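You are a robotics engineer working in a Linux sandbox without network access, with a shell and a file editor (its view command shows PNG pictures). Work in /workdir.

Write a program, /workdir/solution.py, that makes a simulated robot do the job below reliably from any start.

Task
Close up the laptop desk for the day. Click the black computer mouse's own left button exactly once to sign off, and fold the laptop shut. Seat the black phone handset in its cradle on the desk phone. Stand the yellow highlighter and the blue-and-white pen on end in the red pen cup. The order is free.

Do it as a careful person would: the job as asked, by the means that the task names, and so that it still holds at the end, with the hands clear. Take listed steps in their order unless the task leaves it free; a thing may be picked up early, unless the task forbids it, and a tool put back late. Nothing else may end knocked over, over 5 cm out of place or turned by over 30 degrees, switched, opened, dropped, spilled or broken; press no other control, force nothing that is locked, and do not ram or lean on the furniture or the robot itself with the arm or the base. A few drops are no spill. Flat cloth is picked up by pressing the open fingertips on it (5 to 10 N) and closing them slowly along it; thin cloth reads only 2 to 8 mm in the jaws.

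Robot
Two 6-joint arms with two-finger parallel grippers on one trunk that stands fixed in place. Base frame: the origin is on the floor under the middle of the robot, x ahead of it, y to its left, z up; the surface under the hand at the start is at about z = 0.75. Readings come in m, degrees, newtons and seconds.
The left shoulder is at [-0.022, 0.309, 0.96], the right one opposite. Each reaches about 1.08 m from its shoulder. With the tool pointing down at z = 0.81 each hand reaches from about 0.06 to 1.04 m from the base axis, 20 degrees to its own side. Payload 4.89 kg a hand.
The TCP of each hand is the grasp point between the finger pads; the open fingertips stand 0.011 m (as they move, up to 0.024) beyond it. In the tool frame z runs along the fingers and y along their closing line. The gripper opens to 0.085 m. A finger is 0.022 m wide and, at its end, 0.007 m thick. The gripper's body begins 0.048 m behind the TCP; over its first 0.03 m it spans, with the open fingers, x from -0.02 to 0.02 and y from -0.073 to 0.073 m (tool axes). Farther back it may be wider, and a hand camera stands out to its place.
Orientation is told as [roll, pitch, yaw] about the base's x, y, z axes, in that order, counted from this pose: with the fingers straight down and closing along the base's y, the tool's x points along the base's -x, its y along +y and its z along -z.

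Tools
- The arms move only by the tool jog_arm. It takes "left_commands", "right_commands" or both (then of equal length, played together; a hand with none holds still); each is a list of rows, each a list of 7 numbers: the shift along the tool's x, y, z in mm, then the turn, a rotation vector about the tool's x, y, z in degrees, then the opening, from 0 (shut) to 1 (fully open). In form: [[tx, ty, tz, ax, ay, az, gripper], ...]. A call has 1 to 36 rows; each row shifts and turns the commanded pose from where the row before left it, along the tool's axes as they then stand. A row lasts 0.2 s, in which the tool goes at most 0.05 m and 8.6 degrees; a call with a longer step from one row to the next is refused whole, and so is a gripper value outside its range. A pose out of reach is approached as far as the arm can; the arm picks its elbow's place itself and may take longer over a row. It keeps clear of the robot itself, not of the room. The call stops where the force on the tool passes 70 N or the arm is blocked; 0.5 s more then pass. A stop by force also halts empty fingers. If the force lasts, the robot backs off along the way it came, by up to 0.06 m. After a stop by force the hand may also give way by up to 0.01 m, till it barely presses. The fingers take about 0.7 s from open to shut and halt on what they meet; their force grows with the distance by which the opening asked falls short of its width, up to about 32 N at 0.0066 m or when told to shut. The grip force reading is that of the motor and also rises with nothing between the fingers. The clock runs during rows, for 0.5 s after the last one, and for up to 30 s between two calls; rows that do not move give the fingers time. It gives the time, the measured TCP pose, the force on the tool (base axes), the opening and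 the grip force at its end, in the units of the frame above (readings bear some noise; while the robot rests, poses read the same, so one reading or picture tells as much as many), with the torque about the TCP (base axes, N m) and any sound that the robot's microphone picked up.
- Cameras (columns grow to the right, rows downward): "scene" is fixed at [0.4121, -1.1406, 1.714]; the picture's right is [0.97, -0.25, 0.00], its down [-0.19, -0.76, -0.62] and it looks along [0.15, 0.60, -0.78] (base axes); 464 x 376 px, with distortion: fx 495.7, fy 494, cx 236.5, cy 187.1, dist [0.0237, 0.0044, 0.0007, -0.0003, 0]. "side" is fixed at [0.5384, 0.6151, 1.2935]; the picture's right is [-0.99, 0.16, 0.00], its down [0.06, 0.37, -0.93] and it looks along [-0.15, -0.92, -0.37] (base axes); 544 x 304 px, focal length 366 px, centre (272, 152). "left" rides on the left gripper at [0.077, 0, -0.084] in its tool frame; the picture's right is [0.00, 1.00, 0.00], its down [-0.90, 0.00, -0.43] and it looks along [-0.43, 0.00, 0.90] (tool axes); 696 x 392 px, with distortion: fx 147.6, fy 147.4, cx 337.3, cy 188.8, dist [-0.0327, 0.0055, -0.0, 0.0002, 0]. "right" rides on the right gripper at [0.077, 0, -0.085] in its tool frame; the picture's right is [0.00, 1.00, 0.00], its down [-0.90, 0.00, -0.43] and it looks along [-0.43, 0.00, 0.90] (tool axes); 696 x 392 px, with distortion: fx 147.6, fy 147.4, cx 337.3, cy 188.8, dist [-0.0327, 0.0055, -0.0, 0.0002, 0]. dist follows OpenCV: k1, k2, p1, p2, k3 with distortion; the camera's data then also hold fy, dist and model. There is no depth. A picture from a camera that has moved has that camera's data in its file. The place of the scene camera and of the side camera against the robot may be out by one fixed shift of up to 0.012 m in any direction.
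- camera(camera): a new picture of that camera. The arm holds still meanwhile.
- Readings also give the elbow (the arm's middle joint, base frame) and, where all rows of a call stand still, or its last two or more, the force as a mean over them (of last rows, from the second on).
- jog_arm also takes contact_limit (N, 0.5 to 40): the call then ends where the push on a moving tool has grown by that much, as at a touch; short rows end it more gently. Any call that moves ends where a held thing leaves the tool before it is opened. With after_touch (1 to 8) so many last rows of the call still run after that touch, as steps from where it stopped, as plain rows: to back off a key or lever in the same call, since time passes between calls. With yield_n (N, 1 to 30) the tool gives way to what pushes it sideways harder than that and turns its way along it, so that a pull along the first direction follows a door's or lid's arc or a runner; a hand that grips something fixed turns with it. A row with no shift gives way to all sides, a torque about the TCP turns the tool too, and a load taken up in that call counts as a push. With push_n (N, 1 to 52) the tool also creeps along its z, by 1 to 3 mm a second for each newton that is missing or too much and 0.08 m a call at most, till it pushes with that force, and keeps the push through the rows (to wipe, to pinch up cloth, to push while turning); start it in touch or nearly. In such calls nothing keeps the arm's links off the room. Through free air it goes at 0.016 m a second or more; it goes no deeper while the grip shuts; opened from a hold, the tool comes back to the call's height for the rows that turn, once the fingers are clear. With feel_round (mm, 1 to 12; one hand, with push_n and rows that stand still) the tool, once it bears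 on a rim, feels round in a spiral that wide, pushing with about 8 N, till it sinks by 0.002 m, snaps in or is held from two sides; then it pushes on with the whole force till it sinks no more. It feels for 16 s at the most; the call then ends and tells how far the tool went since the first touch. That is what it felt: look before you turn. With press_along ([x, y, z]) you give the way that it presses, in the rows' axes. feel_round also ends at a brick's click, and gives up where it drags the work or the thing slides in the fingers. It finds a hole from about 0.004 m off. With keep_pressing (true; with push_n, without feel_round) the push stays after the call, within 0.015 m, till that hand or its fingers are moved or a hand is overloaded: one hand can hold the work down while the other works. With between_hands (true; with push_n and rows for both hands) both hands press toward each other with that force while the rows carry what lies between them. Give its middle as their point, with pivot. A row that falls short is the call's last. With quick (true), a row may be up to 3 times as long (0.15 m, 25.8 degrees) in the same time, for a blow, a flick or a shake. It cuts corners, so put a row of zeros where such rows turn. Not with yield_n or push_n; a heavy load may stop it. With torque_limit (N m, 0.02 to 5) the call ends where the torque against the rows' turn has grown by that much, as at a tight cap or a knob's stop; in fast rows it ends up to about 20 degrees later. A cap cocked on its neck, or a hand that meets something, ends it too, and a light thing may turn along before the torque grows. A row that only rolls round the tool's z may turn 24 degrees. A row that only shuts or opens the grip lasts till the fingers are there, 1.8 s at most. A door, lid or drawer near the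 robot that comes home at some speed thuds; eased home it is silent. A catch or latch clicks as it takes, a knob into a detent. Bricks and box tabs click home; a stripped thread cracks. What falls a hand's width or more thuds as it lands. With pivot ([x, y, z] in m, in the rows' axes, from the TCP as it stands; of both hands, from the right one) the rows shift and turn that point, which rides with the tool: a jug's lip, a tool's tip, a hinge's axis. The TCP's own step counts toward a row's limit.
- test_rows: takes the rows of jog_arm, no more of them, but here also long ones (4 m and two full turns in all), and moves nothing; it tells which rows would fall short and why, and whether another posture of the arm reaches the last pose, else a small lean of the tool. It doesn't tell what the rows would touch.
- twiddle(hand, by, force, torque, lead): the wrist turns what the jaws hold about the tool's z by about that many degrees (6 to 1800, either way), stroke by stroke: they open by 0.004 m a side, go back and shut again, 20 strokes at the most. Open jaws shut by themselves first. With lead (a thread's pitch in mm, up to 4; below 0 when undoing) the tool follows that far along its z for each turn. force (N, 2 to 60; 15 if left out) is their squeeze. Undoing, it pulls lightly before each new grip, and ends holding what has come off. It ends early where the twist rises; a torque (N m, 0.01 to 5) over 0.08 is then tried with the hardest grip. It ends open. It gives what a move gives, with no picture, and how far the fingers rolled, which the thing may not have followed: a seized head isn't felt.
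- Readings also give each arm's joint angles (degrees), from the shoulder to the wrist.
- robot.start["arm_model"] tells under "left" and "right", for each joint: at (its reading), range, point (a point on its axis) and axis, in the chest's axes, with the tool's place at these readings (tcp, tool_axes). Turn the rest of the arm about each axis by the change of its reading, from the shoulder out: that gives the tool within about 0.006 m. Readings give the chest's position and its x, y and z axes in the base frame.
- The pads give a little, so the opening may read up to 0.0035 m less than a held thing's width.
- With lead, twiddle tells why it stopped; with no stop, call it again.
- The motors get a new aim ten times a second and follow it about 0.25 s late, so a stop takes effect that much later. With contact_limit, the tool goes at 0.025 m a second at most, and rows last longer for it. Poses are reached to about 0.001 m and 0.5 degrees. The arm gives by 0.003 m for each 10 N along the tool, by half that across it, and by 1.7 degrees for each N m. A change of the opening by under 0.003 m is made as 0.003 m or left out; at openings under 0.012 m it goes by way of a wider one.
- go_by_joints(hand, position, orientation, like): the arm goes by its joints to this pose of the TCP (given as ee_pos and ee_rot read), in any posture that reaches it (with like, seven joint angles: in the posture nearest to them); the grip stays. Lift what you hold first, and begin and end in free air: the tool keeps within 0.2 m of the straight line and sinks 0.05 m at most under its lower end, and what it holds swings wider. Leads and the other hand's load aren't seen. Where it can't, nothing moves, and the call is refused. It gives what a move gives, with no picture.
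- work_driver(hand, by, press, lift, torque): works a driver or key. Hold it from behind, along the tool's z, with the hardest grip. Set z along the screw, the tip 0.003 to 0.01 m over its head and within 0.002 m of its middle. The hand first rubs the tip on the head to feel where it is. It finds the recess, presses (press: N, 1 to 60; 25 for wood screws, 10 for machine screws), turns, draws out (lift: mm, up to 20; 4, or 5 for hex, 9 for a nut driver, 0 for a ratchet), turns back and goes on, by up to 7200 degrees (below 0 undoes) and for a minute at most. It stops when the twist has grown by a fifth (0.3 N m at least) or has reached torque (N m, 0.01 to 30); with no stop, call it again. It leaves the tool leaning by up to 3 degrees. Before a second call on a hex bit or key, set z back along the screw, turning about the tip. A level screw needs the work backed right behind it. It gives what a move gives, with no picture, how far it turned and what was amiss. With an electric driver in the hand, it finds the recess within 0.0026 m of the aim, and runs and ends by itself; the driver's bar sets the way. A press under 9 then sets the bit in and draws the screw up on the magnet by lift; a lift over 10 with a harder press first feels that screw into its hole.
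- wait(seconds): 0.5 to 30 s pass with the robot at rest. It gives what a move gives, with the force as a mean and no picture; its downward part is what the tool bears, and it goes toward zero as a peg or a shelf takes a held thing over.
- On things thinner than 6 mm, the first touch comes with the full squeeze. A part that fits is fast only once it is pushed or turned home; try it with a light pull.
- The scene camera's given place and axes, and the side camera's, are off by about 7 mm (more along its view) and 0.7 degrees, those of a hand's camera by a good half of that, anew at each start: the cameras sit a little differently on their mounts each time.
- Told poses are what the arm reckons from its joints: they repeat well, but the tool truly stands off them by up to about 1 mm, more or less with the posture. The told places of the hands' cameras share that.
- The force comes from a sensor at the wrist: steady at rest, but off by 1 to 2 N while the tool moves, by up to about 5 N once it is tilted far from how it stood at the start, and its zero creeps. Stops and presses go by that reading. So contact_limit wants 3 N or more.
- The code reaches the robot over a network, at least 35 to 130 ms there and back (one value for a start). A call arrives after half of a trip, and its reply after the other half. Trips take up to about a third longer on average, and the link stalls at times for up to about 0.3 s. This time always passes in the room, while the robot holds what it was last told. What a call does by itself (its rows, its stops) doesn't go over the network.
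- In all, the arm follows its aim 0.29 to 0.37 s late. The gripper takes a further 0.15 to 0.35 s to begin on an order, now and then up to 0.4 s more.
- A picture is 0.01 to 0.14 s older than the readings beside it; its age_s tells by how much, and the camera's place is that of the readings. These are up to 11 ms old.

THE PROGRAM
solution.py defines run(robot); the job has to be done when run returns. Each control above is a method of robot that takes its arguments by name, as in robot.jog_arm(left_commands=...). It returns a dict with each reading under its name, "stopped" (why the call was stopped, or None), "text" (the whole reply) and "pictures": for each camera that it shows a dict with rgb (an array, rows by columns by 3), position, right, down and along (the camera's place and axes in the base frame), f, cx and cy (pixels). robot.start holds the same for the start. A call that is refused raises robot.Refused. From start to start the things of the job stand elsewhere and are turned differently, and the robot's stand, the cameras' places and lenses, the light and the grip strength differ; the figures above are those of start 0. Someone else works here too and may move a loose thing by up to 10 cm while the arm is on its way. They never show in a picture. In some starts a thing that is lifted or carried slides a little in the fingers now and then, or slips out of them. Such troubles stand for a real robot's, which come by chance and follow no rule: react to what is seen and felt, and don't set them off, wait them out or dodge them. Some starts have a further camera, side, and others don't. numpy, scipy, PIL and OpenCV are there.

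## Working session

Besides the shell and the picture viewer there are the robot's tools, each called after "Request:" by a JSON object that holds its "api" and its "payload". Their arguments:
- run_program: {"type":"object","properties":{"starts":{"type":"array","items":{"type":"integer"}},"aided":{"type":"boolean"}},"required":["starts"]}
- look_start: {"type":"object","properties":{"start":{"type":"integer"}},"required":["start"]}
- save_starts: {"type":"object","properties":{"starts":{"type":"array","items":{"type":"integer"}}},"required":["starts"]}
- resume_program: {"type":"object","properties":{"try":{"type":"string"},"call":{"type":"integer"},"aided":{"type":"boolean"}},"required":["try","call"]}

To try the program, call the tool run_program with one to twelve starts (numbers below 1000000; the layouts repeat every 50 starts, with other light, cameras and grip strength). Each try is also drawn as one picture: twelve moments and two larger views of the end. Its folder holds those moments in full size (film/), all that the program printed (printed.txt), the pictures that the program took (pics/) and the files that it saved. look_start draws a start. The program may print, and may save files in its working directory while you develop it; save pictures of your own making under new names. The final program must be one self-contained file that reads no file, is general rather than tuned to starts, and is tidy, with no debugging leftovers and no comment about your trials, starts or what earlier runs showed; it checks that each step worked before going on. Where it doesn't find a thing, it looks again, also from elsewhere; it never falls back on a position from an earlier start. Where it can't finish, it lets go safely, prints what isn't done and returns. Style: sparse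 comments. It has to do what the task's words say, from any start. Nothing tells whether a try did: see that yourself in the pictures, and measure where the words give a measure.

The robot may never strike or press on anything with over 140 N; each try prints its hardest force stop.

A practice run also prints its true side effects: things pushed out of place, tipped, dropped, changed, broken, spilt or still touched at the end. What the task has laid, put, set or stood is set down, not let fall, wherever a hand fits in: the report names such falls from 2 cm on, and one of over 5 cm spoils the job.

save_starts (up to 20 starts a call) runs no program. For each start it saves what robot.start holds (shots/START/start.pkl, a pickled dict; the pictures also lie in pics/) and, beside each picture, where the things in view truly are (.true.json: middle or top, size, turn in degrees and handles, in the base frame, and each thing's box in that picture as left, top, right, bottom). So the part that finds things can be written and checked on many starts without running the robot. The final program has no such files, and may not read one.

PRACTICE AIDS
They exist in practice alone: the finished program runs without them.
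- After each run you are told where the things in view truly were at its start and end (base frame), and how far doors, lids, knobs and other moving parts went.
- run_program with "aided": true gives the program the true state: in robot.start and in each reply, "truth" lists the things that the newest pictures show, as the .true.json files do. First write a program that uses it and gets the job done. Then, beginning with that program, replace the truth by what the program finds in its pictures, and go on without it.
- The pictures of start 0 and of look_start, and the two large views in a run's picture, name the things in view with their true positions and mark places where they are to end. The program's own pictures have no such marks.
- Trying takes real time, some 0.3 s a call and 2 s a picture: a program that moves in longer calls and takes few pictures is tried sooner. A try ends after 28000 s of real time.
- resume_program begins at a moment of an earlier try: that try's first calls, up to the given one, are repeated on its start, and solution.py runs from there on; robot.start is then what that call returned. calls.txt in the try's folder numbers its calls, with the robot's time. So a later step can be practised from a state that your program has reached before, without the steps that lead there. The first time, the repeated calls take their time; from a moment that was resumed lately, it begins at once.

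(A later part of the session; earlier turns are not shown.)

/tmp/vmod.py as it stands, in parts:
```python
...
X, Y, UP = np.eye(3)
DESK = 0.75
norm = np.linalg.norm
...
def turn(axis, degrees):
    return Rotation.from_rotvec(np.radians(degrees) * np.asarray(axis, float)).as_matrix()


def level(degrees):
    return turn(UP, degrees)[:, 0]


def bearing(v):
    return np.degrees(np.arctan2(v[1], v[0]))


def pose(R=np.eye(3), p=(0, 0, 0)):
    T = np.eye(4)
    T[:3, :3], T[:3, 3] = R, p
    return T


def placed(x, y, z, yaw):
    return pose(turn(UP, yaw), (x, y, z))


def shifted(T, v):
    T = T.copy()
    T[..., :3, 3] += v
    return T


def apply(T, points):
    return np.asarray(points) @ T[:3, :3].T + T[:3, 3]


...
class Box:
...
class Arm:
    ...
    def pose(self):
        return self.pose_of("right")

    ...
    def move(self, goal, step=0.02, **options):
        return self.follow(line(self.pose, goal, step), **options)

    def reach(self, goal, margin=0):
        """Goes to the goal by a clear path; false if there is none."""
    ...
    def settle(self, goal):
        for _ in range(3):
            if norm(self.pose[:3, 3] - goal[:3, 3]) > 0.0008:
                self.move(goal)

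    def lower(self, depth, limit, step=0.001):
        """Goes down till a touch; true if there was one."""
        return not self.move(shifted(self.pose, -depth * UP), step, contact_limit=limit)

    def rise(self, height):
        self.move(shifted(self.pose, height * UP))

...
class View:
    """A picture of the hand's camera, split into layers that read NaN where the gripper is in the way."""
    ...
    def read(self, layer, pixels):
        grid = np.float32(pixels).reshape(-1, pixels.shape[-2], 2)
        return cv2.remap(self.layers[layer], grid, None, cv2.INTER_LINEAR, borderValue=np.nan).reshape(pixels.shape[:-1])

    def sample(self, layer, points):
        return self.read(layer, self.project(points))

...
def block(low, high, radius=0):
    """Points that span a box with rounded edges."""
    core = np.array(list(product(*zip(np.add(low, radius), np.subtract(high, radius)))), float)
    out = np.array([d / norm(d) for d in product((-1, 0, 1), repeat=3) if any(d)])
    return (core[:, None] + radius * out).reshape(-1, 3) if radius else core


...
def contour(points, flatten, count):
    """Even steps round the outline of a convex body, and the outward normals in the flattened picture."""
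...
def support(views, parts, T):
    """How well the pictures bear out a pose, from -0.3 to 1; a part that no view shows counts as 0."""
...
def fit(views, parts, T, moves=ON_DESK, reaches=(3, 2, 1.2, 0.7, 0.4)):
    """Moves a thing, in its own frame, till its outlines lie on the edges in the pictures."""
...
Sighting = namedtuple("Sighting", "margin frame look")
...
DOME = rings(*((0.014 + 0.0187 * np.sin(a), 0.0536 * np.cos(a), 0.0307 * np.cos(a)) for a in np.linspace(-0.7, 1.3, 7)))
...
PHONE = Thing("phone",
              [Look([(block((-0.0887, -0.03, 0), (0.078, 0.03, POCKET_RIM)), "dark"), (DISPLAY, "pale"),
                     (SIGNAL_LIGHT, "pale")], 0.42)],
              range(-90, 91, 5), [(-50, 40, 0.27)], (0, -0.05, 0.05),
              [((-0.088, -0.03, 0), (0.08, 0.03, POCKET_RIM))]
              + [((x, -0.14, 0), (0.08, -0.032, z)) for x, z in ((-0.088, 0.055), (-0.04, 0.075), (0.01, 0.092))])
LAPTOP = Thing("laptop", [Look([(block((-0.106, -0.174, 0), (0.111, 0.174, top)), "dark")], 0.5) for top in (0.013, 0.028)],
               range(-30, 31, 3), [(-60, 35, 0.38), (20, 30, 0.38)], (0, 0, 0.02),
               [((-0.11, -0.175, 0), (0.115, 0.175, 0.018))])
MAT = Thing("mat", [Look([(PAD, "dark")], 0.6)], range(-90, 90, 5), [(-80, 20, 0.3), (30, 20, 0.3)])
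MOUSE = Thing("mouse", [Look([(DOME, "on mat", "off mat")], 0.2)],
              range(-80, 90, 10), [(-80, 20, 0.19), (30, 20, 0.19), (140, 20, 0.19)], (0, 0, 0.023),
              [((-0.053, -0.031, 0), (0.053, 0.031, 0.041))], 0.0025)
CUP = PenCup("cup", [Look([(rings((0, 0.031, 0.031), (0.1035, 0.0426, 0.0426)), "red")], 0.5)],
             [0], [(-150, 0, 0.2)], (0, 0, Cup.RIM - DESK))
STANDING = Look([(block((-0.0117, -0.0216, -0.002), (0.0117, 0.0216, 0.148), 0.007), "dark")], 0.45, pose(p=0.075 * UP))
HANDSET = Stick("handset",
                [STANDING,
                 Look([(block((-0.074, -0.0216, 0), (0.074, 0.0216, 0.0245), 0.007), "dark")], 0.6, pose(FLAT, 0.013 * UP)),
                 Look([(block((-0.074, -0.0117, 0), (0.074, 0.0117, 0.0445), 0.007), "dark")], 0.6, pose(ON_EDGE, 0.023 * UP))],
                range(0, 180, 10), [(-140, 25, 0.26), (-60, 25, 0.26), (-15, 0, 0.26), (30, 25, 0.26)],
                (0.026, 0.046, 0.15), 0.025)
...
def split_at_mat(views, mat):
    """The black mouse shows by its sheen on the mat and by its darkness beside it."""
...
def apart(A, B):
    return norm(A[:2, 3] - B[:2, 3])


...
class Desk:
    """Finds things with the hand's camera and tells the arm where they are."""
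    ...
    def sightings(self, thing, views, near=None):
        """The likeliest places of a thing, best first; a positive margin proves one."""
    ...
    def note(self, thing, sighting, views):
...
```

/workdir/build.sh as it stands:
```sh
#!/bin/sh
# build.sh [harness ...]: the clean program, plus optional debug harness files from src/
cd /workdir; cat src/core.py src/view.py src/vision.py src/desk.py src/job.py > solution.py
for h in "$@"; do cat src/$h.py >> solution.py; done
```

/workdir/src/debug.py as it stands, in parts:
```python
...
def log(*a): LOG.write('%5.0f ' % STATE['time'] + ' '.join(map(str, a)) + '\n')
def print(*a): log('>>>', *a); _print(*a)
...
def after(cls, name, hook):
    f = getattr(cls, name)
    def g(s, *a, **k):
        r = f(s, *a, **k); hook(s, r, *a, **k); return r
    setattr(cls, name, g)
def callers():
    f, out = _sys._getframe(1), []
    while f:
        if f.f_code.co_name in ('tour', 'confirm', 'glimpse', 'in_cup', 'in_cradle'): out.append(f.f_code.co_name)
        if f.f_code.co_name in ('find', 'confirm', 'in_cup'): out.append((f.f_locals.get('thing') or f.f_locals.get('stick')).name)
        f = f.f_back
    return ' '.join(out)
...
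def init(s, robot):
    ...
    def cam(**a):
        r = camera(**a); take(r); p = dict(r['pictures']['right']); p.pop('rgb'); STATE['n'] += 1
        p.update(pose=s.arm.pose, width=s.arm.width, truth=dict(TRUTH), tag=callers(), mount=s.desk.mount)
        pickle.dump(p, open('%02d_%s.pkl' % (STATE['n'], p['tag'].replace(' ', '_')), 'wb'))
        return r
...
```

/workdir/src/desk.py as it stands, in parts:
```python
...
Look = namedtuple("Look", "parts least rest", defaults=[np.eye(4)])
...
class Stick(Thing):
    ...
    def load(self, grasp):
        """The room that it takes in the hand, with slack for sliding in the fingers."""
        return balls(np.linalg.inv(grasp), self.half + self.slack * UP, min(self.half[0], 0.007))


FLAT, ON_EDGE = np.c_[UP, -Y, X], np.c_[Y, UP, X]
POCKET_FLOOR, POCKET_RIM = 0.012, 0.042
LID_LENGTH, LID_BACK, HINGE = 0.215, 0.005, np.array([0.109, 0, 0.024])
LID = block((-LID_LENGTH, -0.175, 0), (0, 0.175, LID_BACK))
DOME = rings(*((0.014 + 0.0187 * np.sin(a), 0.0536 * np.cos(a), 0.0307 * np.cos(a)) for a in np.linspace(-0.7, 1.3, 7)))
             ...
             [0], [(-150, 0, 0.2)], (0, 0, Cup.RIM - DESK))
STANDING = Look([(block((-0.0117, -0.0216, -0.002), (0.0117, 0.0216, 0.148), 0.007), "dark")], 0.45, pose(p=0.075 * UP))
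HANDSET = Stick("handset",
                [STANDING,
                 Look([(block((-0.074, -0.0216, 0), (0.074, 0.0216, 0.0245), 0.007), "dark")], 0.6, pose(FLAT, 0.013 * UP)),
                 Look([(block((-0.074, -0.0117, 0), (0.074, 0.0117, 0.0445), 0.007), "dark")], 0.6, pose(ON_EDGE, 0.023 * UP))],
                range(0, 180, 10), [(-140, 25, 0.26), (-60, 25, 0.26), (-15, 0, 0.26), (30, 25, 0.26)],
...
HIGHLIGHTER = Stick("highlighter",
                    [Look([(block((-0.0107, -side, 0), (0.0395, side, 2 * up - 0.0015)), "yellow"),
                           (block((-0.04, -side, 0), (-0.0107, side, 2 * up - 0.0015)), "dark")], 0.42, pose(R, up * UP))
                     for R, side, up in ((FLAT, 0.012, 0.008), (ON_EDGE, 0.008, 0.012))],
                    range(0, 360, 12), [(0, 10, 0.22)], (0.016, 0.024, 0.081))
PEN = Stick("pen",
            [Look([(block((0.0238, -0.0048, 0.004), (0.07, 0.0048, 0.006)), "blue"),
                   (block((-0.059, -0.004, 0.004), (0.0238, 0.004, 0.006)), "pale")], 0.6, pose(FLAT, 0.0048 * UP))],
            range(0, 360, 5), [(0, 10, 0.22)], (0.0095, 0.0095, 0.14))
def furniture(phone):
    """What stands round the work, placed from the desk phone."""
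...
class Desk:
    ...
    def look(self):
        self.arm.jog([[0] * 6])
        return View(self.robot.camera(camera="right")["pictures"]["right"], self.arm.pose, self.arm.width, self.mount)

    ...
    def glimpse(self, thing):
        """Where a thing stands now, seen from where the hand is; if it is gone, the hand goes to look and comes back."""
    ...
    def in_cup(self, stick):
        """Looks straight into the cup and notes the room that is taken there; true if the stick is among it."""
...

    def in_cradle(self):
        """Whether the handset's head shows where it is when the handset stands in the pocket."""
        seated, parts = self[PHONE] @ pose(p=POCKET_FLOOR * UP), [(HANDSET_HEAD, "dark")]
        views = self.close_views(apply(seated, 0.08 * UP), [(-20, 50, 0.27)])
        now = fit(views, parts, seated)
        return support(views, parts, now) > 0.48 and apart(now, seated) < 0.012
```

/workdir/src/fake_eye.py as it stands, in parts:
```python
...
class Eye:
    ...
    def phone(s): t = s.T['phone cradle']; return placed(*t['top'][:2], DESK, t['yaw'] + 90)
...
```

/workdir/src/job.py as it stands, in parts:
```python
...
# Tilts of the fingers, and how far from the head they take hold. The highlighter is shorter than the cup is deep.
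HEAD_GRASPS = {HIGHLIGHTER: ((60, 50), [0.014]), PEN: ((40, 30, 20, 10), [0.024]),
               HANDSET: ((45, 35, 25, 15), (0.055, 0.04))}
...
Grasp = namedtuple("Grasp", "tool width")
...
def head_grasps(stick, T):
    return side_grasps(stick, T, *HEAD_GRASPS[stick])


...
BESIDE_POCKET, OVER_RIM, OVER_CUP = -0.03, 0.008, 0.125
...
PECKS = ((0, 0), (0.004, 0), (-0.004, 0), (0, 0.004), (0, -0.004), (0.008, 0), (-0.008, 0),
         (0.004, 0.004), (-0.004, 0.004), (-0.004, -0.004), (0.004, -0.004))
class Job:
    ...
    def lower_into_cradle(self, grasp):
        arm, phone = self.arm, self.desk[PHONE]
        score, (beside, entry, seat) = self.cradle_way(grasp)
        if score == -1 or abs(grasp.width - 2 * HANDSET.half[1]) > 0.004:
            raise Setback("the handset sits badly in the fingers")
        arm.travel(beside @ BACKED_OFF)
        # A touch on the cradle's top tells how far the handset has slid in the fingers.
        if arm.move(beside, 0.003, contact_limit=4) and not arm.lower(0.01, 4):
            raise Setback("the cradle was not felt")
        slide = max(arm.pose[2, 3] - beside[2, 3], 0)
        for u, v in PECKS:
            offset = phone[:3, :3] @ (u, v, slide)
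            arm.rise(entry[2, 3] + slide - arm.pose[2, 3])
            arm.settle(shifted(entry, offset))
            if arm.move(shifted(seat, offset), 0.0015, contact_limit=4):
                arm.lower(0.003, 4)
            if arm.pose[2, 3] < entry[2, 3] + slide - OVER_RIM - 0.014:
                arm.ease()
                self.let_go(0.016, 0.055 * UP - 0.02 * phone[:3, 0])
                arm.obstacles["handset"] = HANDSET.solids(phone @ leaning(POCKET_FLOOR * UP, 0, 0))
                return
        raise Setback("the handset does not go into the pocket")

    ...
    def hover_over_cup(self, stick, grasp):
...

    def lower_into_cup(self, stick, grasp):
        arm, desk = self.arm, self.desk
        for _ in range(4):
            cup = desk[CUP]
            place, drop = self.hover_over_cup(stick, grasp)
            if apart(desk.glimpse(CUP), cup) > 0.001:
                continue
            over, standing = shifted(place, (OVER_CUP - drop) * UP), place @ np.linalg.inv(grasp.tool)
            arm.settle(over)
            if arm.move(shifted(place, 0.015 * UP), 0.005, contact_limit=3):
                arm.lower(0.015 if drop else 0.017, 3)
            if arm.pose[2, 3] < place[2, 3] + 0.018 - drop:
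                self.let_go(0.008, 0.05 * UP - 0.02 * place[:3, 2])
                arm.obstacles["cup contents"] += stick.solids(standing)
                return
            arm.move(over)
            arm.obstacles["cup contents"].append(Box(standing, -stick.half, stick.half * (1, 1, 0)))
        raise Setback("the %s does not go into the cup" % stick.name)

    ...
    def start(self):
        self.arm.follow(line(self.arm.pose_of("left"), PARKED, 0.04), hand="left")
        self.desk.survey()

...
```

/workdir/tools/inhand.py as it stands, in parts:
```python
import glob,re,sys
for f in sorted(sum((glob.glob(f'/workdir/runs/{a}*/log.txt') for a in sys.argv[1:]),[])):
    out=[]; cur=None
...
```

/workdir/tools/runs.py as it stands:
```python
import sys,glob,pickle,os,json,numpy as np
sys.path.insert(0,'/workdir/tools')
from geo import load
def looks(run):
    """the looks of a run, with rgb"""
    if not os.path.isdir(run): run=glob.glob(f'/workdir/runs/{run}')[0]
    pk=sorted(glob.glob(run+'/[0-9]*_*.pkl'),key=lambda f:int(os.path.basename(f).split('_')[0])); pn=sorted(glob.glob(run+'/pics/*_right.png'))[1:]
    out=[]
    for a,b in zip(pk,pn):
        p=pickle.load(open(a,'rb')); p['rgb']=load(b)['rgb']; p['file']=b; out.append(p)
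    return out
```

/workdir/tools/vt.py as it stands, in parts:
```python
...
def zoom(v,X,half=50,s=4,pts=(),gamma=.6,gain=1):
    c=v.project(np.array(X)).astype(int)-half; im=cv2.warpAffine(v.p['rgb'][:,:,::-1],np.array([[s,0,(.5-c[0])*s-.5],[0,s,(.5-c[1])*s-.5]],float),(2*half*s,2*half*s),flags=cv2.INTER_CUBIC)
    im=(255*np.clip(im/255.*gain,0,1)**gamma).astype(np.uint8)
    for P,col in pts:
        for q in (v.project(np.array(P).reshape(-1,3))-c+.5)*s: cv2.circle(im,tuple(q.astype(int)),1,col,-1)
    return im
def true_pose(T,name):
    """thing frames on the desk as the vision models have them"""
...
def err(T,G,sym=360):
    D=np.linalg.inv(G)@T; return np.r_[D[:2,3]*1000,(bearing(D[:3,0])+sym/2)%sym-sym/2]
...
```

View /workdir/v/a.png

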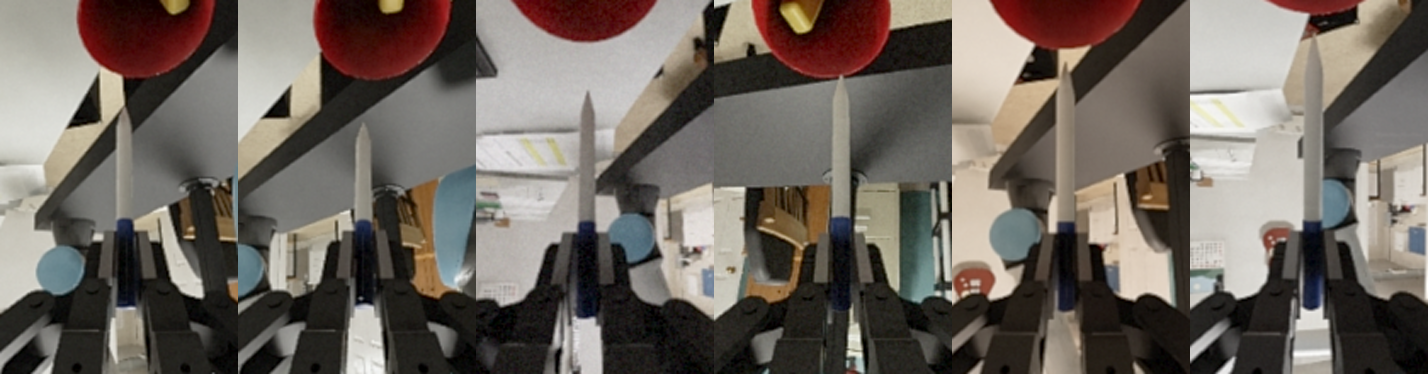

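```bash
cd /workdir && grep -h "see mouse" runs/016_*/log.txt runs/017_*/log.txt runs/020_*/log.txt | grep "3 views" | awk '{printf "%s ", $11}'; echo; grep "mouse\|see handset" runs/020_start1156/log.txt | cut -c1-120; cat > exp/mouse2.py <<'E'
import sys; sys.path[:0]=['/workdir/tools']
from vt import *
rows=[]
for run in ['020_start1156','020_start1311','020_start1569']:
    L=looks(run); ids=[k for k,p in enumerate(L) if p['tag']=='mouse'][:3]+[k for k,p in enumerate(L) if p['tag']=='confirm mouse'][:1]; row=[]
    for k in ids:
        p=L[k]; v=View(p,p['pose'],p['width'],p['mount']); v.p=p; T=true_pose(p['truth'],'mouse'); M=true_pose(p['truth'],'mat')
        split_at_mat([v],fit([v],MAT.looks[0].parts,M)); P=MOUSE.looks[0].parts; N=fit([v],P,T)
        print(run,k+1,p['tag'],'%.2f %.2f'%(support([v],P,T),support([v],P,N)),err(N,T))
        row.append(zoom(v,apply(T,(0,0,.02)),half=75,s=2,gain=2,pts=[(contour(apply(N,DOME),v.project,24)[0],(0,255,0))]))
    rows.append(np.hstack(row))
cv2.imwrite('v/a.png',np.vstack(rows))
E
python3 exp/mouse2.py
```

```text
0.19/0.09 0.44/0.08 0.49/0.13 0.44/-9.00 0.17/-9.00 0.22/-9.00 0.41/-0.09 0.18/0.03 0.23/-0.05 0.48/0.09 0.47/0.13 0.46/0.12 0.41/0.11 0.43/0.02 0.41/0.04 0.45/0.11 0.48/0.18 0.28/0.01 0.24/0.07 0.46/0.12 0.42/-9.00 0.47/0.14 0.15/0.12 0.36/0.16 0.22/0.12 0.16/-9.00 0.32/-9.00 0.24/-0.02 0.11/0.03 0.19/-9.00 0.48/0.14 0.52/0.14 0.53/0.10 0.14/-0.03 0.19/-0.01 0.19/0.03 0.28/0.01 
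   29  see mouse pic 7 7 views look 0 margin 0.39/0.02 [ 0.1 -0.7 -1.9]
   29  see handset pic 7 7 views look 1 margin 0.01/-0.03 [ 103.3 -256.3   37.6]
   67  see handset pic 12 4 views look 2 margin -0.14/-0.20 [ 164.5 -161.9   -4.2]
   95  see handset pic 19 7 views look 1 margin -0.02/-0.04 [ 101.2 -257.9   36.8]
  118  see handset pic 23 4 views look 2 margin -0.15/-0.20 [ 148.4 -161.5   -5. ]
  134  see handset pic 27 4 views look 0 margin 0.20/-9.00 [ 0.6 -0.4 -0.9]
  198  see mouse pic 32 3 views look 0 margin 0.15/0.12 [-195.5   16.3   74.6]
  217  see mouse pic 35 3 views look 0 margin 0.36/0.16 [-2.1 -0.3  1.5]
  237  see mouse pic 38 3 views look 0 margin 0.22/0.12 [ 0.3 -0.4 -0.7]
  245 >>> Setback: the mouse has moved
  263  see mouse pic 42 3 views look 0 margin 0.16/-9.00 [ 0.2 -0.4 -0.3]
020_start1156 30 mouse 0.39 0.41 [ 0.8 -0.9 -1.6]
020_start1156 31 mouse 0.16 0.31 [ 4.8 -1.2  4.5]
020_start1156 32 mouse 0.47 0.34 [-0.  -1.1  0. ]
020_start1156 39 confirm mouse 0.19 0.26 [ 0.2  0.3 -0.9]
020_start1311 15 mouse 0.36 0.44 [-0.8  0.  -1.2]
020_start1311 16 mouse 0.10 0.28 [4.2 0.2 1.8]
020_start1311 17 mouse -0.18 0.35 [-2.1  1.4 -0.6]
020_start1311 18 confirm mouse -0.01 0.32 [-0.7  1.6 -0.7]
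020_start1569 15 mouse 0.35 0.47 [-1.9  0.  -1.1]
020_start1569 16 mouse -0.00 0.23 [-1.7 -0.9 -3.2]
020_start1569 17 mouse 0.44 0.41 [-1.1 -0.4 -0.6]
020_start1569 18 confirm mouse 0.07 0.35 [-2.  -0.5 -0.4]
```

View /workdir/v/a.png

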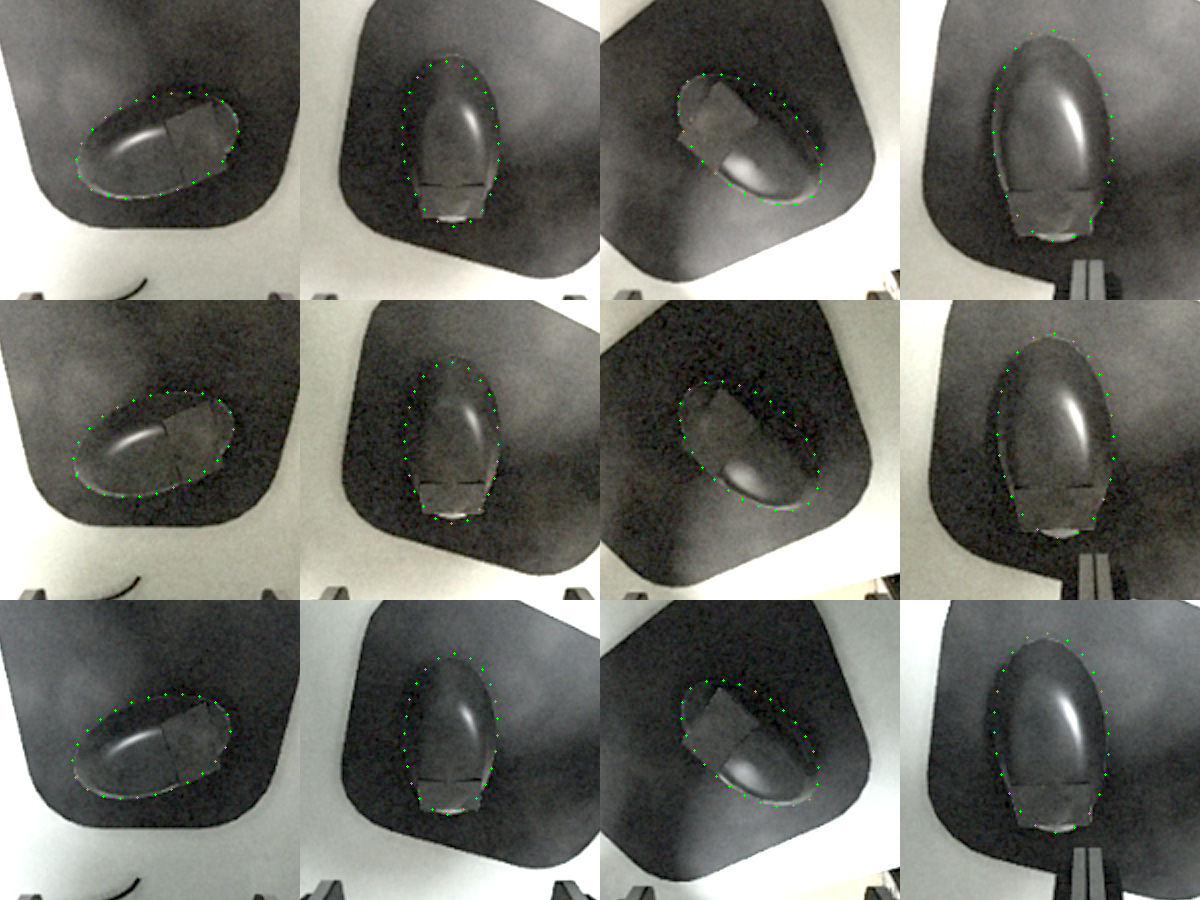

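```bash
cd /workdir && cat > exp/tourhand.py <<'E'
import sys; sys.path[:0]=['/workdir/tools']
from vt import *
class A:
    def __init__(s): s.obstacles={'desk':[Box(pose(),(-1,-2,0),(2,2,DESK))],"stand": [Box(pose(), (-0.3, -0.65, 0), (0.2, 0.65, 0.8))]}
for run in sorted(sum((glob.glob(f'/workdir/runs/{a}') for a in sys.argv[1:]),[])):
    L=looks(run); V=[View(p,p['pose'],p['width'],L[8]['mount']) for p in L[:7]]; t=L[6]['truth']; D=Desk(None,A())
    for th in (PHONE,LAPTOP,MAT,MOUSE,CUP):
        try: D.note(th,Sighting(0,true_pose(t,th.name),th.looks[0]),V)
        except KeyError: pass
    G=true_pose(t,'handset'); N=fit(V,STANDING.parts,G)
    S=D.sightings(HANDSET,V)
    print(run[-9:],(G[:2,3]*100).round(),'true %.2f'%(support(V,STANDING.parts,N)-.45),[ '%d:%.2f@%d'%([l is s.look for l in HANDSET.looks].index(True),s.margin,apart(s.frame,G)*1000) for s in S[:3]],' '.join('%.1f'%support([v],STANDING.parts,N) for v in V))
E
OMP_NUM_THREADS=1 python3 exp/tourhand.py '020_*' '017_start[1467]*'
```

```text
_start120 [ 58. -62.] true 0.38 ['0:0.38@1', '1:-0.03@308'] 0.8 0.8 0.7 0.8 0.8 0.9 0.0
_start172 [ 66. -70.] true 0.16 ['0:0.16@1'] 0.5 0.7 0.7 0.6 0.6 0.5 0.0
_start451 [ 64. -67.] true 0.14 ['0:0.14@2'] 0.7 0.6 0.7 0.4 0.7 0.4 0.0
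_start614 [ 62. -69.] true 0.12 ['0:0.11@0'] 0.8 0.6 0.6 0.5 0.5 0.4 0.0
_start677 [ 55. -53.] true 0.35 ['0:0.36@0'] 0.7 1.0 0.9 0.7 0.7 0.8 0.0
_start735 [ 54. -52.] true 0.45 ['0:0.46@0', '1:0.05@373'] 0.9 1.0 0.8 0.6 0.9 1.0 0.0
start1002 [ 59. -50.] true 0.25 ['0:0.24@1'] 0.3 0.5 0.8 0.8 0.8 0.7 0.0
start1053 [ 52. -60.] true 0.39 ['0:0.39@1', '2:-0.08@293'] 0.8 0.9 0.7 0.9 0.6 0.9 0.0
start1105 [ 46. -67.] true 0.24 ['0:0.27@0', '1:-0.13@544'] 0.9 0.7 0.5 0.8 0.5 0.6 0.0
start1156 [ 64. -58.] true -0.03 ['1:0.01@275', '0:-0.03@1', '2:-0.12@371'] 0.1 0.2 0.4 0.8 0.5 0.3 0.0
start1207 [ 50. -73.] true 0.36 ['0:0.36@1'] 0.9 0.8 0.7 0.8 0.6 0.8 0.0
start1260 [ 53. -56.] true 0.43 ['0:0.44@1', '1:0.06@354'] 0.9 1.0 0.8 0.6 0.8 0.9 0.0
start1311 [ 54. -64.] true 0.46 ['0:0.46@1', '1:0.06@293'] 0.9 1.0 0.8 0.8 0.9 0.9 0.0
start1362 [ 58. -75.] true 0.34 ['0:0.34@0'] 0.8 0.7 0.8 0.8 0.9 0.7 0.0
start1415 [ 57. -48.] true 0.29 ['0:0.29@2', '1:0.01@349'] 0.5 0.6 0.9 0.4 0.9 0.8 0.8
start1466 [ 62. -69.] true -0.00 ['0:0.00@3', '1:0.00@160'] 0.8 0.5 0.5 0.1 0.6 0.3 0.0
start1518 [ 58. -63.] true 0.35 ['0:0.35@1', '1:0.07@271'] 0.6 0.8 0.8 0.9 0.9 0.6 0.0
start1569 [ 60. -60.] true 0.26 ['0:0.26@1'] 0.6 0.3 0.9 0.9 0.7 0.7 0.0
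```

```bash
cd /workdir && grep "see handset" runs/01[0-7]_*/log.txt runs/020*/log.txt | grep -v "look 0" | sed 's/runs\///; s/log.txt://' | cut -c1-130; echo; grep "see handset" runs/01[5-7]_*/log.txt runs/020*/log.txt | grep "4 views" | awk '{printf "%s ", $12}'; cat exp/lying.py | head -20
```

```text
010_start4/   31  see handset pic 7 7 views look 1 margin -0.04/-0.15 [ 381.3 -150.    78. ]
010_start4/   80  see handset pic 13 4 views look 2 margin -0.16/-0.19 [369.9 -13.6  37.4]
010_start4/  356  see handset pic 40 4 views look 1 margin 0.37/-0.19 [ 0.1 -0.9  0.3]
010_start4/  376  see handset pic 44 4 views look 1 margin 0.36/-0.18 [ 0.4 -1.   0.2]
011_start4/   30  see handset pic 7 7 views look 1 margin -0.19/-0.20 [365.5 201.1 -52.8]
015_start4/   32  see handset pic 7 7 views look 1 margin -0.05/-0.17 [ 381.8 -148.9   78.8]
015_start4/   83  see handset pic 15 4 views look 2 margin -0.09/-0.11 [365.8 -16.1  37. ]
015_start4/  102  see handset pic 19 4 views look 2 margin -0.08/-0.14 [368.7 -12.6  38.1]
015_start4/  119  see handset pic 23 4 views look 2 margin -0.07/-9.00 [380.2  -4.3  37.3]
020_start1156/   29  see handset pic 7 7 views look 1 margin 0.01/-0.03 [ 103.3 -256.3   37.6]
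020_start1156/   67  see handset pic 12 4 views look 2 margin -0.14/-0.20 [ 164.5 -161.9   -4.2]
020_start1156/   95  see handset pic 19 7 views look 1 margin -0.02/-0.04 [ 101.2 -257.9   36.8]
020_start1156/  118  see handset pic 23 4 views look 2 margin -0.15/-0.20 [ 148.4 -161.5   -5. ]

0.30/-0.19 0.26/-0.11 0.28/-0.10 -0.09/-0.11 -0.08/-0.14 -0.07/-9.00 0.26/-0.13 0.35/-0.19 0.30/-9.00 0.40/-9.00 0.21/-9.00 0.36/-9.00 0.11/-9.00 0.19/-0.18 0.30/-9.00 0.45/-9.00 0.32/-0.16 0.41/-9.00 0.21/-0.13 0.28/-9.00 0.48/-9.00 0.36/-0.19 0.11/-0.23 0.33/-9.00 0.28/-9.00 0.30/-0.17 0.42/-9.00 0.29/-9.00 -0.14/-0.20 -0.15/-0.20 0.20/-9.00 0.21/-9.00 0.30/-9.00 0.39/-0.17 0.38/-9.00 0.16/-0.10 0.34/-0.19 0.08/-9.00 0.27/-9.00 0.30/-9.00 import sys,os; sys.path[:0]=['/workdir/tools','/workdir']
from mockrun import *
n=0; m=Mock(n); F,look=true_frames(n); J=Job(m); D=J.desk; S.support=lambda v,p,T:-abs(np.degrees(np.arctan2(T[0,2],T[2,2]))-75)
for th in F: D.note(th,Sighting(0,F[th],look[th]),[])
rng=np.random.default_rng(1); obs=[s for k,g in J.arm.obstacles.items() if k not in('desk','handset') for s in g]
def grasps(T,ends,tilts,depths,rolls,sides=(0,)):
    st=HANDSET
    for end,tilt,depth,roll,side in product(ends,tilts,depths,rolls,sides):
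        along=-end*T[:3,2]; width,height=(2*abs(a@T[:3,:3])@st.half for a in(np.cross(UP,along),UP))
        R=turn(along,side)@pointing(bearing(along),tilt,roll); corner=T[:3,3]-along*(st.half[2]-depth)+(0.001+abs(np.sin(np.radians(side)))*.04-height/2)*UP
        yield Grasp(np.linalg.inv(T)@pose(R,corner-R@(.011*(1 if roll==0 else -1),0,fingertip(width))),width,end)
rows=[]
while len(rows)<60:
    T=placed(rng.uniform(.52,.85),rng.uniform(-.86,-.55),DESK,rng.uniform(0,360))@HANDSET.looks[1].rest
    P=apply(T,balls(np.eye(4),HANDSET.half,.006)[:,:3])
    if min(s.distance(P).min() for s in obs)<.006: continue
    best=lambda *a:max((J.approach_room(HANDSET,T,g) for g in grasps(T,*a)))*1000
    r=[best([1],(45,35,25,15),(.055,.04),[180]),best([1],(45,30,15),(.075,.05,.025),[0,180]),best([1,-1],(0,15,30,45),(.075,.045,.02),[180]),best([1,-1],(0,15,30,45),(.075,.045,.02),[0,180]),best([1,-1],(0,20,40),(.075,.02),[0,180],(-15,15))]
    rows.append(r); 
    if r[0]<4: print(T[:2,3].round(2),round(bearing(T[:3,2])),np.round(r).astype(int))
```

```bash
cd /workdir && python3 - <<'E'
s=open('src/desk.py').read()
s=s.replace('''0.007), "dark")], 0.45, pose(p=0.075 * UP))''','''0.007), "dark")], 0.42, pose(p=0.075 * UP))''')
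s=s.replace('''"dark")], 0.6, pose(FLAT, 0.013 * UP))''','''"dark")], 0.68, pose(FLAT, 0.013 * UP))''').replace('''"dark")], 0.6, pose(ON_EDGE, 0.023 * UP))''','''"dark")], 0.68, pose(ON_EDGE, 0.023 * UP))''')
s=s.replace('''            [Look([(block((0.0238, -0.0048, 0.004), (0.07, 0.0048, 0.006)), "blue"),
                   (block((-0.059, -0.004, 0.004), (0.0238, 0.004, 0.006)), "pale")]''','''            [Look([(block((PEN_COLLAR, -0.0048, 0.004), (0.07, 0.0048, 0.006)), "blue"),
                   (block((-0.059, -0.004, 0.004), (PEN_COLLAR, 0.004, 0.006)), "pale")]''')
s=s.replace("POCKET_FLOOR, POCKET_RIM = 0.012, 0.042\n","POCKET_FLOOR, POCKET_RIM = 0.012, 0.042\nPEN_COLLAR, PEN_HOLD = 0.0238, 0.046  # from the pen's middle to its cap and to where it is held\n")
s=s.replace('''    def in_cradle(self):''','''    def pen_in_hand(self, tool):
        """The pen can slide or droop in the fingers. Its cap shows the one, and its tip before the cup the other."""
        view, held = self.look(), np.linalg.inv(tool)

        def across(layer, points):
            return view.sample(layer, apply(view.tool, np.array(points)[:, None] + np.outer(range(-3, 4), 0.001 * Y)))

        slides = np.arange(0.02, -0.006, -0.001)
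        capped = np.median(across("blue", apply(held, np.outer(PEN_COLLAR - slides, UP))), 1) > 0.5
        slid, pivot = held @ pose(p=-slides[capped.argmax()] * UP), pose(p=apply(held, PEN_HOLD * UP))
        trials = [pivot @ pose(turn(Y, angle)) @ np.linalg.inv(pivot) @ slid for angle in range(-35, 12)]
        pale, red, yellow = (across(layer, [apply(T, -0.068 * UP) for T in trials]) for layer in ("pale", "red", "yellow"))
        past_tip = ~((pale > 0.6) & (red < 1) & (yellow < 1)).any(1)
        return np.linalg.inv(trials[past_tip.argmax()]) if capped.any() and past_tip.any() else tool

    def in_cradle(self):''')
open('src/desk.py','w').write(s)

s=open('src/job.py').read()
s=s.replace("PEN: ((40, 30, 20, 10), [0.024]),","PEN: ((40, 30, 20, 10), [PEN.half[2] - PEN_HOLD]),")
s=s.replace('''        slide = max(arm.pose[2, 3] - beside[2, 3], 0)
        for u, v in PECKS:
            offset = phone[:3, :3] @ (u, v, slide)
            arm.rise(entry[2, 3] + slide - arm.pose[2, 3])
            arm.settle(shifted(entry, offset))
            if arm.move(shifted(seat, offset), 0.0015, contact_limit=4):
                arm.lower(0.003, 4)
            if arm.pose[2, 3] < entry[2, 3] + slide - OVER_RIM - 0.014:''','''        slide = pose(p=max(arm.pose[2, 3] - beside[2, 3], 0) * grasp.tool[2, :3])
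        entry, seat = entry @ slide, seat @ slide
        for u, v in PECKS:
            offset = phone[:3, :3] @ (u, v, 0)
            arm.rise(entry[2, 3] - arm.pose[2, 3])
            arm.settle(shifted(entry, offset))
            if arm.move(shifted(seat, offset), 0.0015, contact_limit=4):
                arm.lower(0.003, 4)
            if arm.pose[2, 3] < entry[2, 3] - OVER_RIM - 0.014:''')
s=s.replace('''    def lower_into_cup(self, stick, grasp):
        arm, desk = self.arm, self.desk
        for _ in range(4):
            cup = desk[CUP]
            place, drop = self.hover_over_cup(stick, grasp)
            if apart(desk.glimpse(CUP), cup) > 0.001:
                continue
''','''    def check_pen(self, grasp):
        """Holds the pen's tip before the cup; gives the grasp, or a new one if the pen has moved in the fingers."""
        arm, tip = self.arm, np.linalg.inv(grasp.tool) @ pose(p=-PEN.half[2] * UP)
        rim, ahead = apply(self.desk[CUP], CUP.aim), level(bearing(arm.pose[:3, 2]))
        if any(arm.reach(shifted(arm.pose, rim + 0.02 * UP - back * ahead - (arm.pose @ tip)[:3, 3]))
               for back in (0.04, 0.02)):
            tool = self.desk.pen_in_hand(grasp.tool)
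            if norm(apply(tool @ tip, np.zeros(3)) + PEN.half[2] * UP) > 0.007:
                arm.load = PEN.load(tool)
                return Grasp(tool, grasp.width)
        return grasp

    def lower_into_cup(self, stick, grasp):
        arm, desk = self.arm, self.desk
        for _ in range(5):
            cup, planned = desk[CUP], grasp
            place, drop = self.hover_over_cup(stick, grasp)
            if apart(desk.glimpse(CUP), cup) > 0.001:
                continue
            grasp = self.check_pen(grasp) if stick is PEN else grasp
            if grasp is not planned:
                continue
''')
open('src/job.py','w').write(s)
s=open('src/debug.py').read()
s=s.replace("('tour', 'confirm', 'glimpse', 'in_cup', 'in_cradle')","('tour', 'confirm', 'glimpse', 'in_cup', 'in_cradle', 'pen_in_hand')").replace("p.update(pose=s.arm.pose,","p.update(tool=_sys._getframe(2).f_locals.get('tool'), pose=s.arm.pose,")
s+='''after(Desk, 'pen_in_hand', lambda s, r, tool: log(' pen_in_hand pic', STATE['n'], 'was', np.linalg.inv(tool)[:3, 3] * 1000, 'now', np.linalg.inv(r)[:3, 3] * 1000, 'true', apply(np.linalg.inv(s.arm.pose), TRUTH['pen']['centre']) * 1000, 'tip moved %.0f' % (1000 * norm(apply(np.linalg.inv(r), -.07 * UP) - apply(np.linalg.inv(tool), -.07 * UP)))))
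'''
open('src/debug.py','w').write(s)
E
cat > src/probe.py <<'E'


def run(robot):
    robot.start.update(EXTRA)
    job = Job(robot); arm, desk = job.arm, job.desk
    desk.mount = np.array(MOUNT); arm.opening = 0
    arm.obstacles.update(furniture=furniture(placed(.839, -.854, DESK, -50)))
    desk.cup_holds = {HIGHLIGHTER: (placed(*HL, .04, np.degrees(np.arctan2(HL[1], HL[0]))), np.array([.02, .012, .04]))}
    desk.note(CUP, Sighting(0, placed(*CUPXY, DESK, 0), CUP.looks[0]), [])
    T = placed(.3, -.1, DESK, 90) @ PEN.looks[0].rest
    grasp = list(head_grasps(PEN, T))[TILT]._replace(width=arm.width)
    job.held, arm.load, arm.load_width = PEN, PEN.load(grasp.tool), arm.width
    job.lower_into_cup(PEN, grasp)
    desk.in_cup(PEN)
E
grep -n "32[5-8]\.[0-9] s" runs/020_start1260/calls.txt; grep -n "34[5-9]\.[0-9] s\|35[0-2]\.[0-9] s" runs/020_start1518/calls.txt; ls runs/020_start1260 | head -5; ls shots | head -3
```

```text
186:186 325.7 s jog_arm
187:187 326.6 s jog_arm
188:188 326.7 s camera
189:189 327.8 s jog_arm
200:200 348.8 s jog_arm
201:201 349.7 s jog_arm
202:202 349.8 s camera
203:203 350.9 s jog_arm
204:204 351.8 s jog_arm
01_tour.pkl
02_tour.pkl
03_tour.pkl
04_tour.pkl
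05_tour.pkl
0
1
10
```

```bash
cd /workdir && sed -i '/robot.start.update(EXTRA)/d' src/probe.py && cat > tools/probe.sh <<'E'
#!/bin/bash
# probe.sh RUN PIC TILT
./build.sh debug probe
python3 - "$@" >> solution.py <<'P'
import sys; sys.path.insert(0,'tools'); from runs import *
p=looks(sys.argv[1])[int(sys.argv[2])-1]; t=p['truth']; c=np.array(t['pen cup']['centre'][:2])
print('MOUNT =',p['mount'].tolist()); print('CUPXY =',c.tolist()); print('HL =',(np.array(t['highlighter']['centre'][:2])-c).tolist()); print('TILT =',sys.argv[3])
P
E
chmod +x tools/probe.sh; tools/probe.sh 020_start1260 49 0; tail -3 solution.py
```

```text
CUPXY = [0.27, -0.279]
HL = [-0.014000000000000012, -0.009999999999999953]
TILT = 0
```

Request:
{"api": "resume_program", "payload": {"try": "020_start1260", "call": 188, "aided": true}}

```text
start 1260: the program ran to its end; ended at 359 s after 24 calls; force stops 0; side effects: none; picture: runs/021_start1260/film.png
truly, at the start (base frame, m): computer mouse left key middle [0.407, -0.577, 0.784], slid to -0.0 (shut 0.0, open 0.002); phone handset middle [0.531, -0.555, 0.825], turned -133.0 degrees; phone cradle top [0.839, -0.853, 0.762], turned -140.0 degrees; laptop lid middle [0.866, -0.56, 0.879], turned to 75.0 degrees (shut 0.0, open 125.0); highlighter middle [0.364, -0.369, 0.758], turned 178.0 degrees; pen cup middle [0.271, -0.279, 0.803], turned -92.0 degrees; pen middle [0.36, -0.06, 0.755], turned -180.0 degrees; computer mouse right key middle [0.418, -0.597, 0.784], slid to -0.0 (shut 0.0, open 0.002); keyboard shift key middle [0.497, -0.007, 0.768], slid to -0.0 (shut 0.0, open 0.003); keyboard ctrl key middle [0.476, -0.012, 0.767], slid to -0.0 (shut 0.0, open 0.003); keyboard caps key middle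 [0.515, 0.002, 0.769], slid to -0.0 (shut 0.0, open 0.003); keyboard a key middle [0.523, -0.023, 0.769], slid to -0.0 (shut 0.0, open 0.003); keyboard z key middle [0.505, -0.037, 0.768], slid to -0.0 (shut 0.0, open 0.003); keyboard tab key middle [0.534, 0.011, 0.77], slid to -0.0 (shut 0.0, open 0.003); keyboard alt key middle [0.486, -0.043, 0.767], slid to -0.0 (shut 0.0, open 0.003); keyboard q key middle [0.541, -0.012, 0.77], slid to -0.0 (shut 0.0, open 0.003)
truly, at the end (base frame, m): computer mouse left key middle [0.407, -0.577, 0.784], slid to -0.0 (shut 0.0, open 0.002); phone handset middle [0.837, -0.856, 0.837], turned -140.0 degrees; phone cradle top [0.839, -0.853, 0.762], turned -140.0 degrees; laptop lid middle [0.785, -0.56, 0.775], turned to -0.0 degrees (shut 0.0, open 125.0); highlighter middle [0.256, -0.289, 0.799], turned -137.0 degrees; pen cup middle [0.27, -0.279, 0.803], turned -94.0 degrees; pen middle [0.275, -0.249, 0.824], turned -120.0 degrees; highlighter cap middle [0.262, -0.283, 0.77], turned -137.0 degrees; keyboard right alt key middle [0.533, -0.198, 0.767], slid to -0.0 (shut 0.0, open 0.003); keyboard space key middle [0.51, -0.121, 0.767], slid to -0.0 (shut 0.0, open 0.003); keyboard right ctrl key middle [0.543, -0.23, 0.767], slid to -0.0 (shut 0.0, open 0.003); keyboard left key middle [0.554, -0.266, 0.767], slid to -0.0 (shut 0.0, open 0.003); mouse mat middle [0.385, -0.56, 0.751], turned -80.0 degrees; keyboard comma key middle [0.544, -0.164, 0.768], slid to -0.0 (shut 0.0, open 0.003); keyboard point key middle [0.55, -0.182, 0.768], slid to -0.0 (shut 0.0, open 0.003); keyboard down key middle [0.56, -0.285, 0.767], slid to -0.0 (shut 0.0, open 0.003)
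truly, parts that move: computer mouse left key slides from 0 (shut) to 2 (open) mm: -0 at the start, -0 to -0 on the way, -0 at the end; laptop lid turns from 0 (shut) to 125 (open) degrees: 75 at the start, -0 to 75 on the way, -0 at the end; computer mouse right key slides from 0 (shut) to 2 (open) mm: -0 at the start, -0 to -0 on the way, -0 at the end; keyboard shift key slides from 0 (shut) to 3 (open) mm: -0 at the start, -0 to -0 on the way, -0 at the end; keyboard ctrl key slides from 0 (shut) to 3 (open) mm: -0 at the start, -0 to -0 on the way, -0 at the end; keyboard caps key slides from 0 (shut) to 3 (open) mm: -0 at the start, -0 to -0 on the way, -0 at the end; keyboard a key slides from 0 (shut) to 3 (open) mm: -0 at the start, -0 to -0 on the way, -0 at the end; keyboard z key slides from 0 (shut) to 3 (open) mm: -0 at the start, -0 to -0 on the way, -0 at the end
```

```bash
cd /workdir && cut -c1-190 runs/021_*/log.txt; tools/probe.sh 020_start1518 53 1
```

```text
  330  see cup pic 1 1 views look 0 margin 0.39/-0.50 [-2.5  0.1 -0.2]
  332  pen_in_hand pic 2 was [26.6  0.  51.2] now [20.3  0.  58.7] true [18.1 -0.5 58.9] tip moved 24
  335  see cup pic 3 1 views look 0 margin 0.47/-0.50 [-1.9 -0.4  0.3]
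  338  pen_in_hand pic 4 was [20.3  0.  58.7] now [20.9  0.  60.7] true [19.1 -0.2 58.9] tip moved 3
  346    feel 3 free [0.2892, -0.2647, 0.9028] [-0.3, -1.7, 0.4] 0.0099 in hand [19.5 -0.2 57.8] tilt 5
  350    feel 3 free [0.2893, -0.2644, 0.8858] [-0.7, -1.7, 0.6] 0.0099 in hand [19.  -0.5 58.1] tilt 5
  352   moved pen [0.278, -0.252, 0.827] -> [0.275, -0.249, 0.824] -132.0 -120.0 7 tcp [0.2894, -0.2644, 0.8858]
  357  see cup pic 5 1 views look 0 margin 0.38/-0.72 [-1.8  0.2  0.2]
  358  see highlighter pic 6 1 views look 1 margin -0.25/-0.29 [-77.9 -36.9  49.5]
  358  see pen pic 6 1 views look 0 margin -0.44/-0.47 [-19.9 114.2 -60.4]
  358  in_cup pen True pic 6 7
```

Request:
{"api": "resume_program", "payload": {"try": "020_start1518", "call": 202, "aided": true}}

```text
start 1518: the program ran to its end; ended at 387 s after 23 calls; force stops 0; side effects: none; picture: runs/022_start1518/film.png
truly, at the start (base frame, m): computer mouse left key middle [0.407, -0.578, 0.784], slid to -0.0 (shut 0.0, open 0.002); phone handset middle [0.581, -0.626, 0.825], turned 76.0 degrees; phone cradle top [0.839, -0.854, 0.762], turned -140.0 degrees; laptop lid middle [0.866, -0.56, 0.879], turned to 75.0 degrees (shut 0.0, open 125.0); highlighter middle [0.363, -0.369, 0.758], turned 178.0 degrees; pen cup middle [0.375, -0.212, 0.803], turned -109.0 degrees; pen middle [0.36, -0.06, 0.755], turned 180.0 degrees; laser copier scan key middle [0.388, -0.959, 0.988], slid to -0.0 (shut 0.0, open 0.003); laser copier copy key middle [0.353, -0.987, 0.988], slid to -0.0 (shut 0.0, open 0.003); laser copier power key middle [0.556, -0.825, 0.988], slid to -0.0 (shut 0.0, open 0.003); wad of bills middle [0.572, -1.029, 1.052], turned -149.0 degrees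; copier toner door middle [0.457, -0.918, 0.848], turned to 0.0 degrees (shut 0.0, open 90.0); desk stapler arm middle [0.368, -0.84, 0.791], turned to -0.0 degrees (shut 0.0, open 8.0); laser copier lid middle [0.567, -1.055, 1.014], turned to -0.0 degrees (shut 0.0, open 75.0); keyboard ctrl key middle [0.476, -0.012, 0.767], slid to -0.0 (shut 0.0, open 0.003); keyboard shift key middle [0.497, -0.008, 0.768], slid to -0.0 (shut 0.0, open 0.003)
truly, at the end (base frame, m): computer mouse left key middle [0.407, -0.578, 0.784], slid to -0.0 (shut 0.0, open 0.002); phone handset middle [0.838, -0.857, 0.837], turned 40.0 degrees; phone cradle top [0.839, -0.854, 0.762], turned -140.0 degrees; laptop lid middle [0.785, -0.56, 0.775], turned to -0.0 degrees (shut 0.0, open 125.0); highlighter middle [0.381, -0.22, 0.799], turned -46.0 degrees; pen cup middle [0.375, -0.213, 0.803], turned -109.0 degrees; pen middle [0.355, -0.191, 0.824], turned -136.0 degrees; highlighter cap middle [0.381, -0.22, 0.768], turned -46.0 degrees; keyboard right alt key middle [0.533, -0.198, 0.767], slid to -0.0 (shut 0.0, open 0.003); keyboard right ctrl key middle [0.543, -0.23, 0.767], slid to -0.0 (shut 0.0, open 0.003); keyboard space key middle [0.51, -0.121, 0.767], slid to -0.0 (shut 0.0, open 0.003); keyboard left key middle [0.554, -0.267, 0.767], slid to -0.0 (shut 0.0, open 0.003); keyboard point key middle [0.55, -0.182, 0.768], slid to -0.0 (shut 0.0, open 0.003); keyboard comma key middle [0.544, -0.164, 0.768], slid to -0.0 (shut 0.0, open 0.003); keyboard slash key middle [0.555, -0.2, 0.768], slid to -0.0 (shut 0.0, open 0.003); keyboard m key middle [0.539, -0.146, 0.768], slid to -0.0 (shut 0.0, open 0.003)
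truly, parts that move: computer mouse left key slides from 0 (shut) to 2 (open) mm: -0 at the start, -0 to -0 on the way, -0 at the end; laptop lid turns from 0 (shut) to 125 (open) degrees: 75 at the start, -0 to 75 on the way, -0 at the end; laser copier scan key slides from 0 (shut) to 3 (open) mm: -0 at the start, -0 to -0 on the way, -0 at the end; laser copier copy key slides from 0 (shut) to 3 (open) mm: -0 at the start, -0 to -0 on the way, -0 at the end; laser copier power key slides from 0 (shut) to 3 (open) mm: -0 at the start, -0 to -0 on the way, -0 at the end; copier toner door turns from 0 (shut) to 90 (open) degrees: 0 at the start, 0 to 0 on the way, 0 at the end; desk stapler arm turns from 0 (shut) to 8 (open) degrees: -0 at the start, -0 to -0 on the way, -0 at the end; laser copier lid turns from 0 (shut) to 75 (open) degrees: -0 at the start, -0 to -0 on the way, -0 at the end
```

```bash
cd /workdir && cut -c1-190 runs/022_*/log.txt; ./build.sh
```

```text
  353  see cup pic 1 1 views look 0 margin 0.45/-0.50 [-0.4 -1.1 -0. ]
  356  pen_in_hand pic 2 was [30.7  0.  44.2] now [22.9  0.  55.6] true [22.2 -0.4 53.8] tip moved 34
  359  see cup pic 3 1 views look 0 margin 0.44/-0.50 [-0.4 -1.1  0.2]
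  361  pen_in_hand pic 4 was [22.9  0.  55.6] now [24.3  0.  57.1] true [21.5 -0.1 53.9] tip moved 2
  368    feel 3 free [0.3682, -0.2054, 0.9014] [-0.6, 0.0, -0.3] 0.0105 in hand [22.2 -0.1 53.8] tilt 6
  372    feel 3 free [0.3685, -0.2052, 0.8829] [-0.7, 0.1, -0.6] 0.0105 in hand [22.   0.1 53.5] tilt 6
  374   moved pen [0.358, -0.195, 0.827] -> [0.355, -0.191, 0.824] -136.0 -136.0 9 tcp [0.3686, -0.2052, 0.8829]
  386  see cup pic 5 1 views look 0 margin 0.42/-0.76 [-0.9 -0.5  0.1]
  387  see highlighter pic 6 1 views look 0 margin -0.25/-0.30 [152.1  86.5 125.3]
  387  see pen pic 6 1 views look 0 margin -0.29/-0.42 [ 80.9  -8.4 174.4]
  387  in_cup pen True pic 6 9
```

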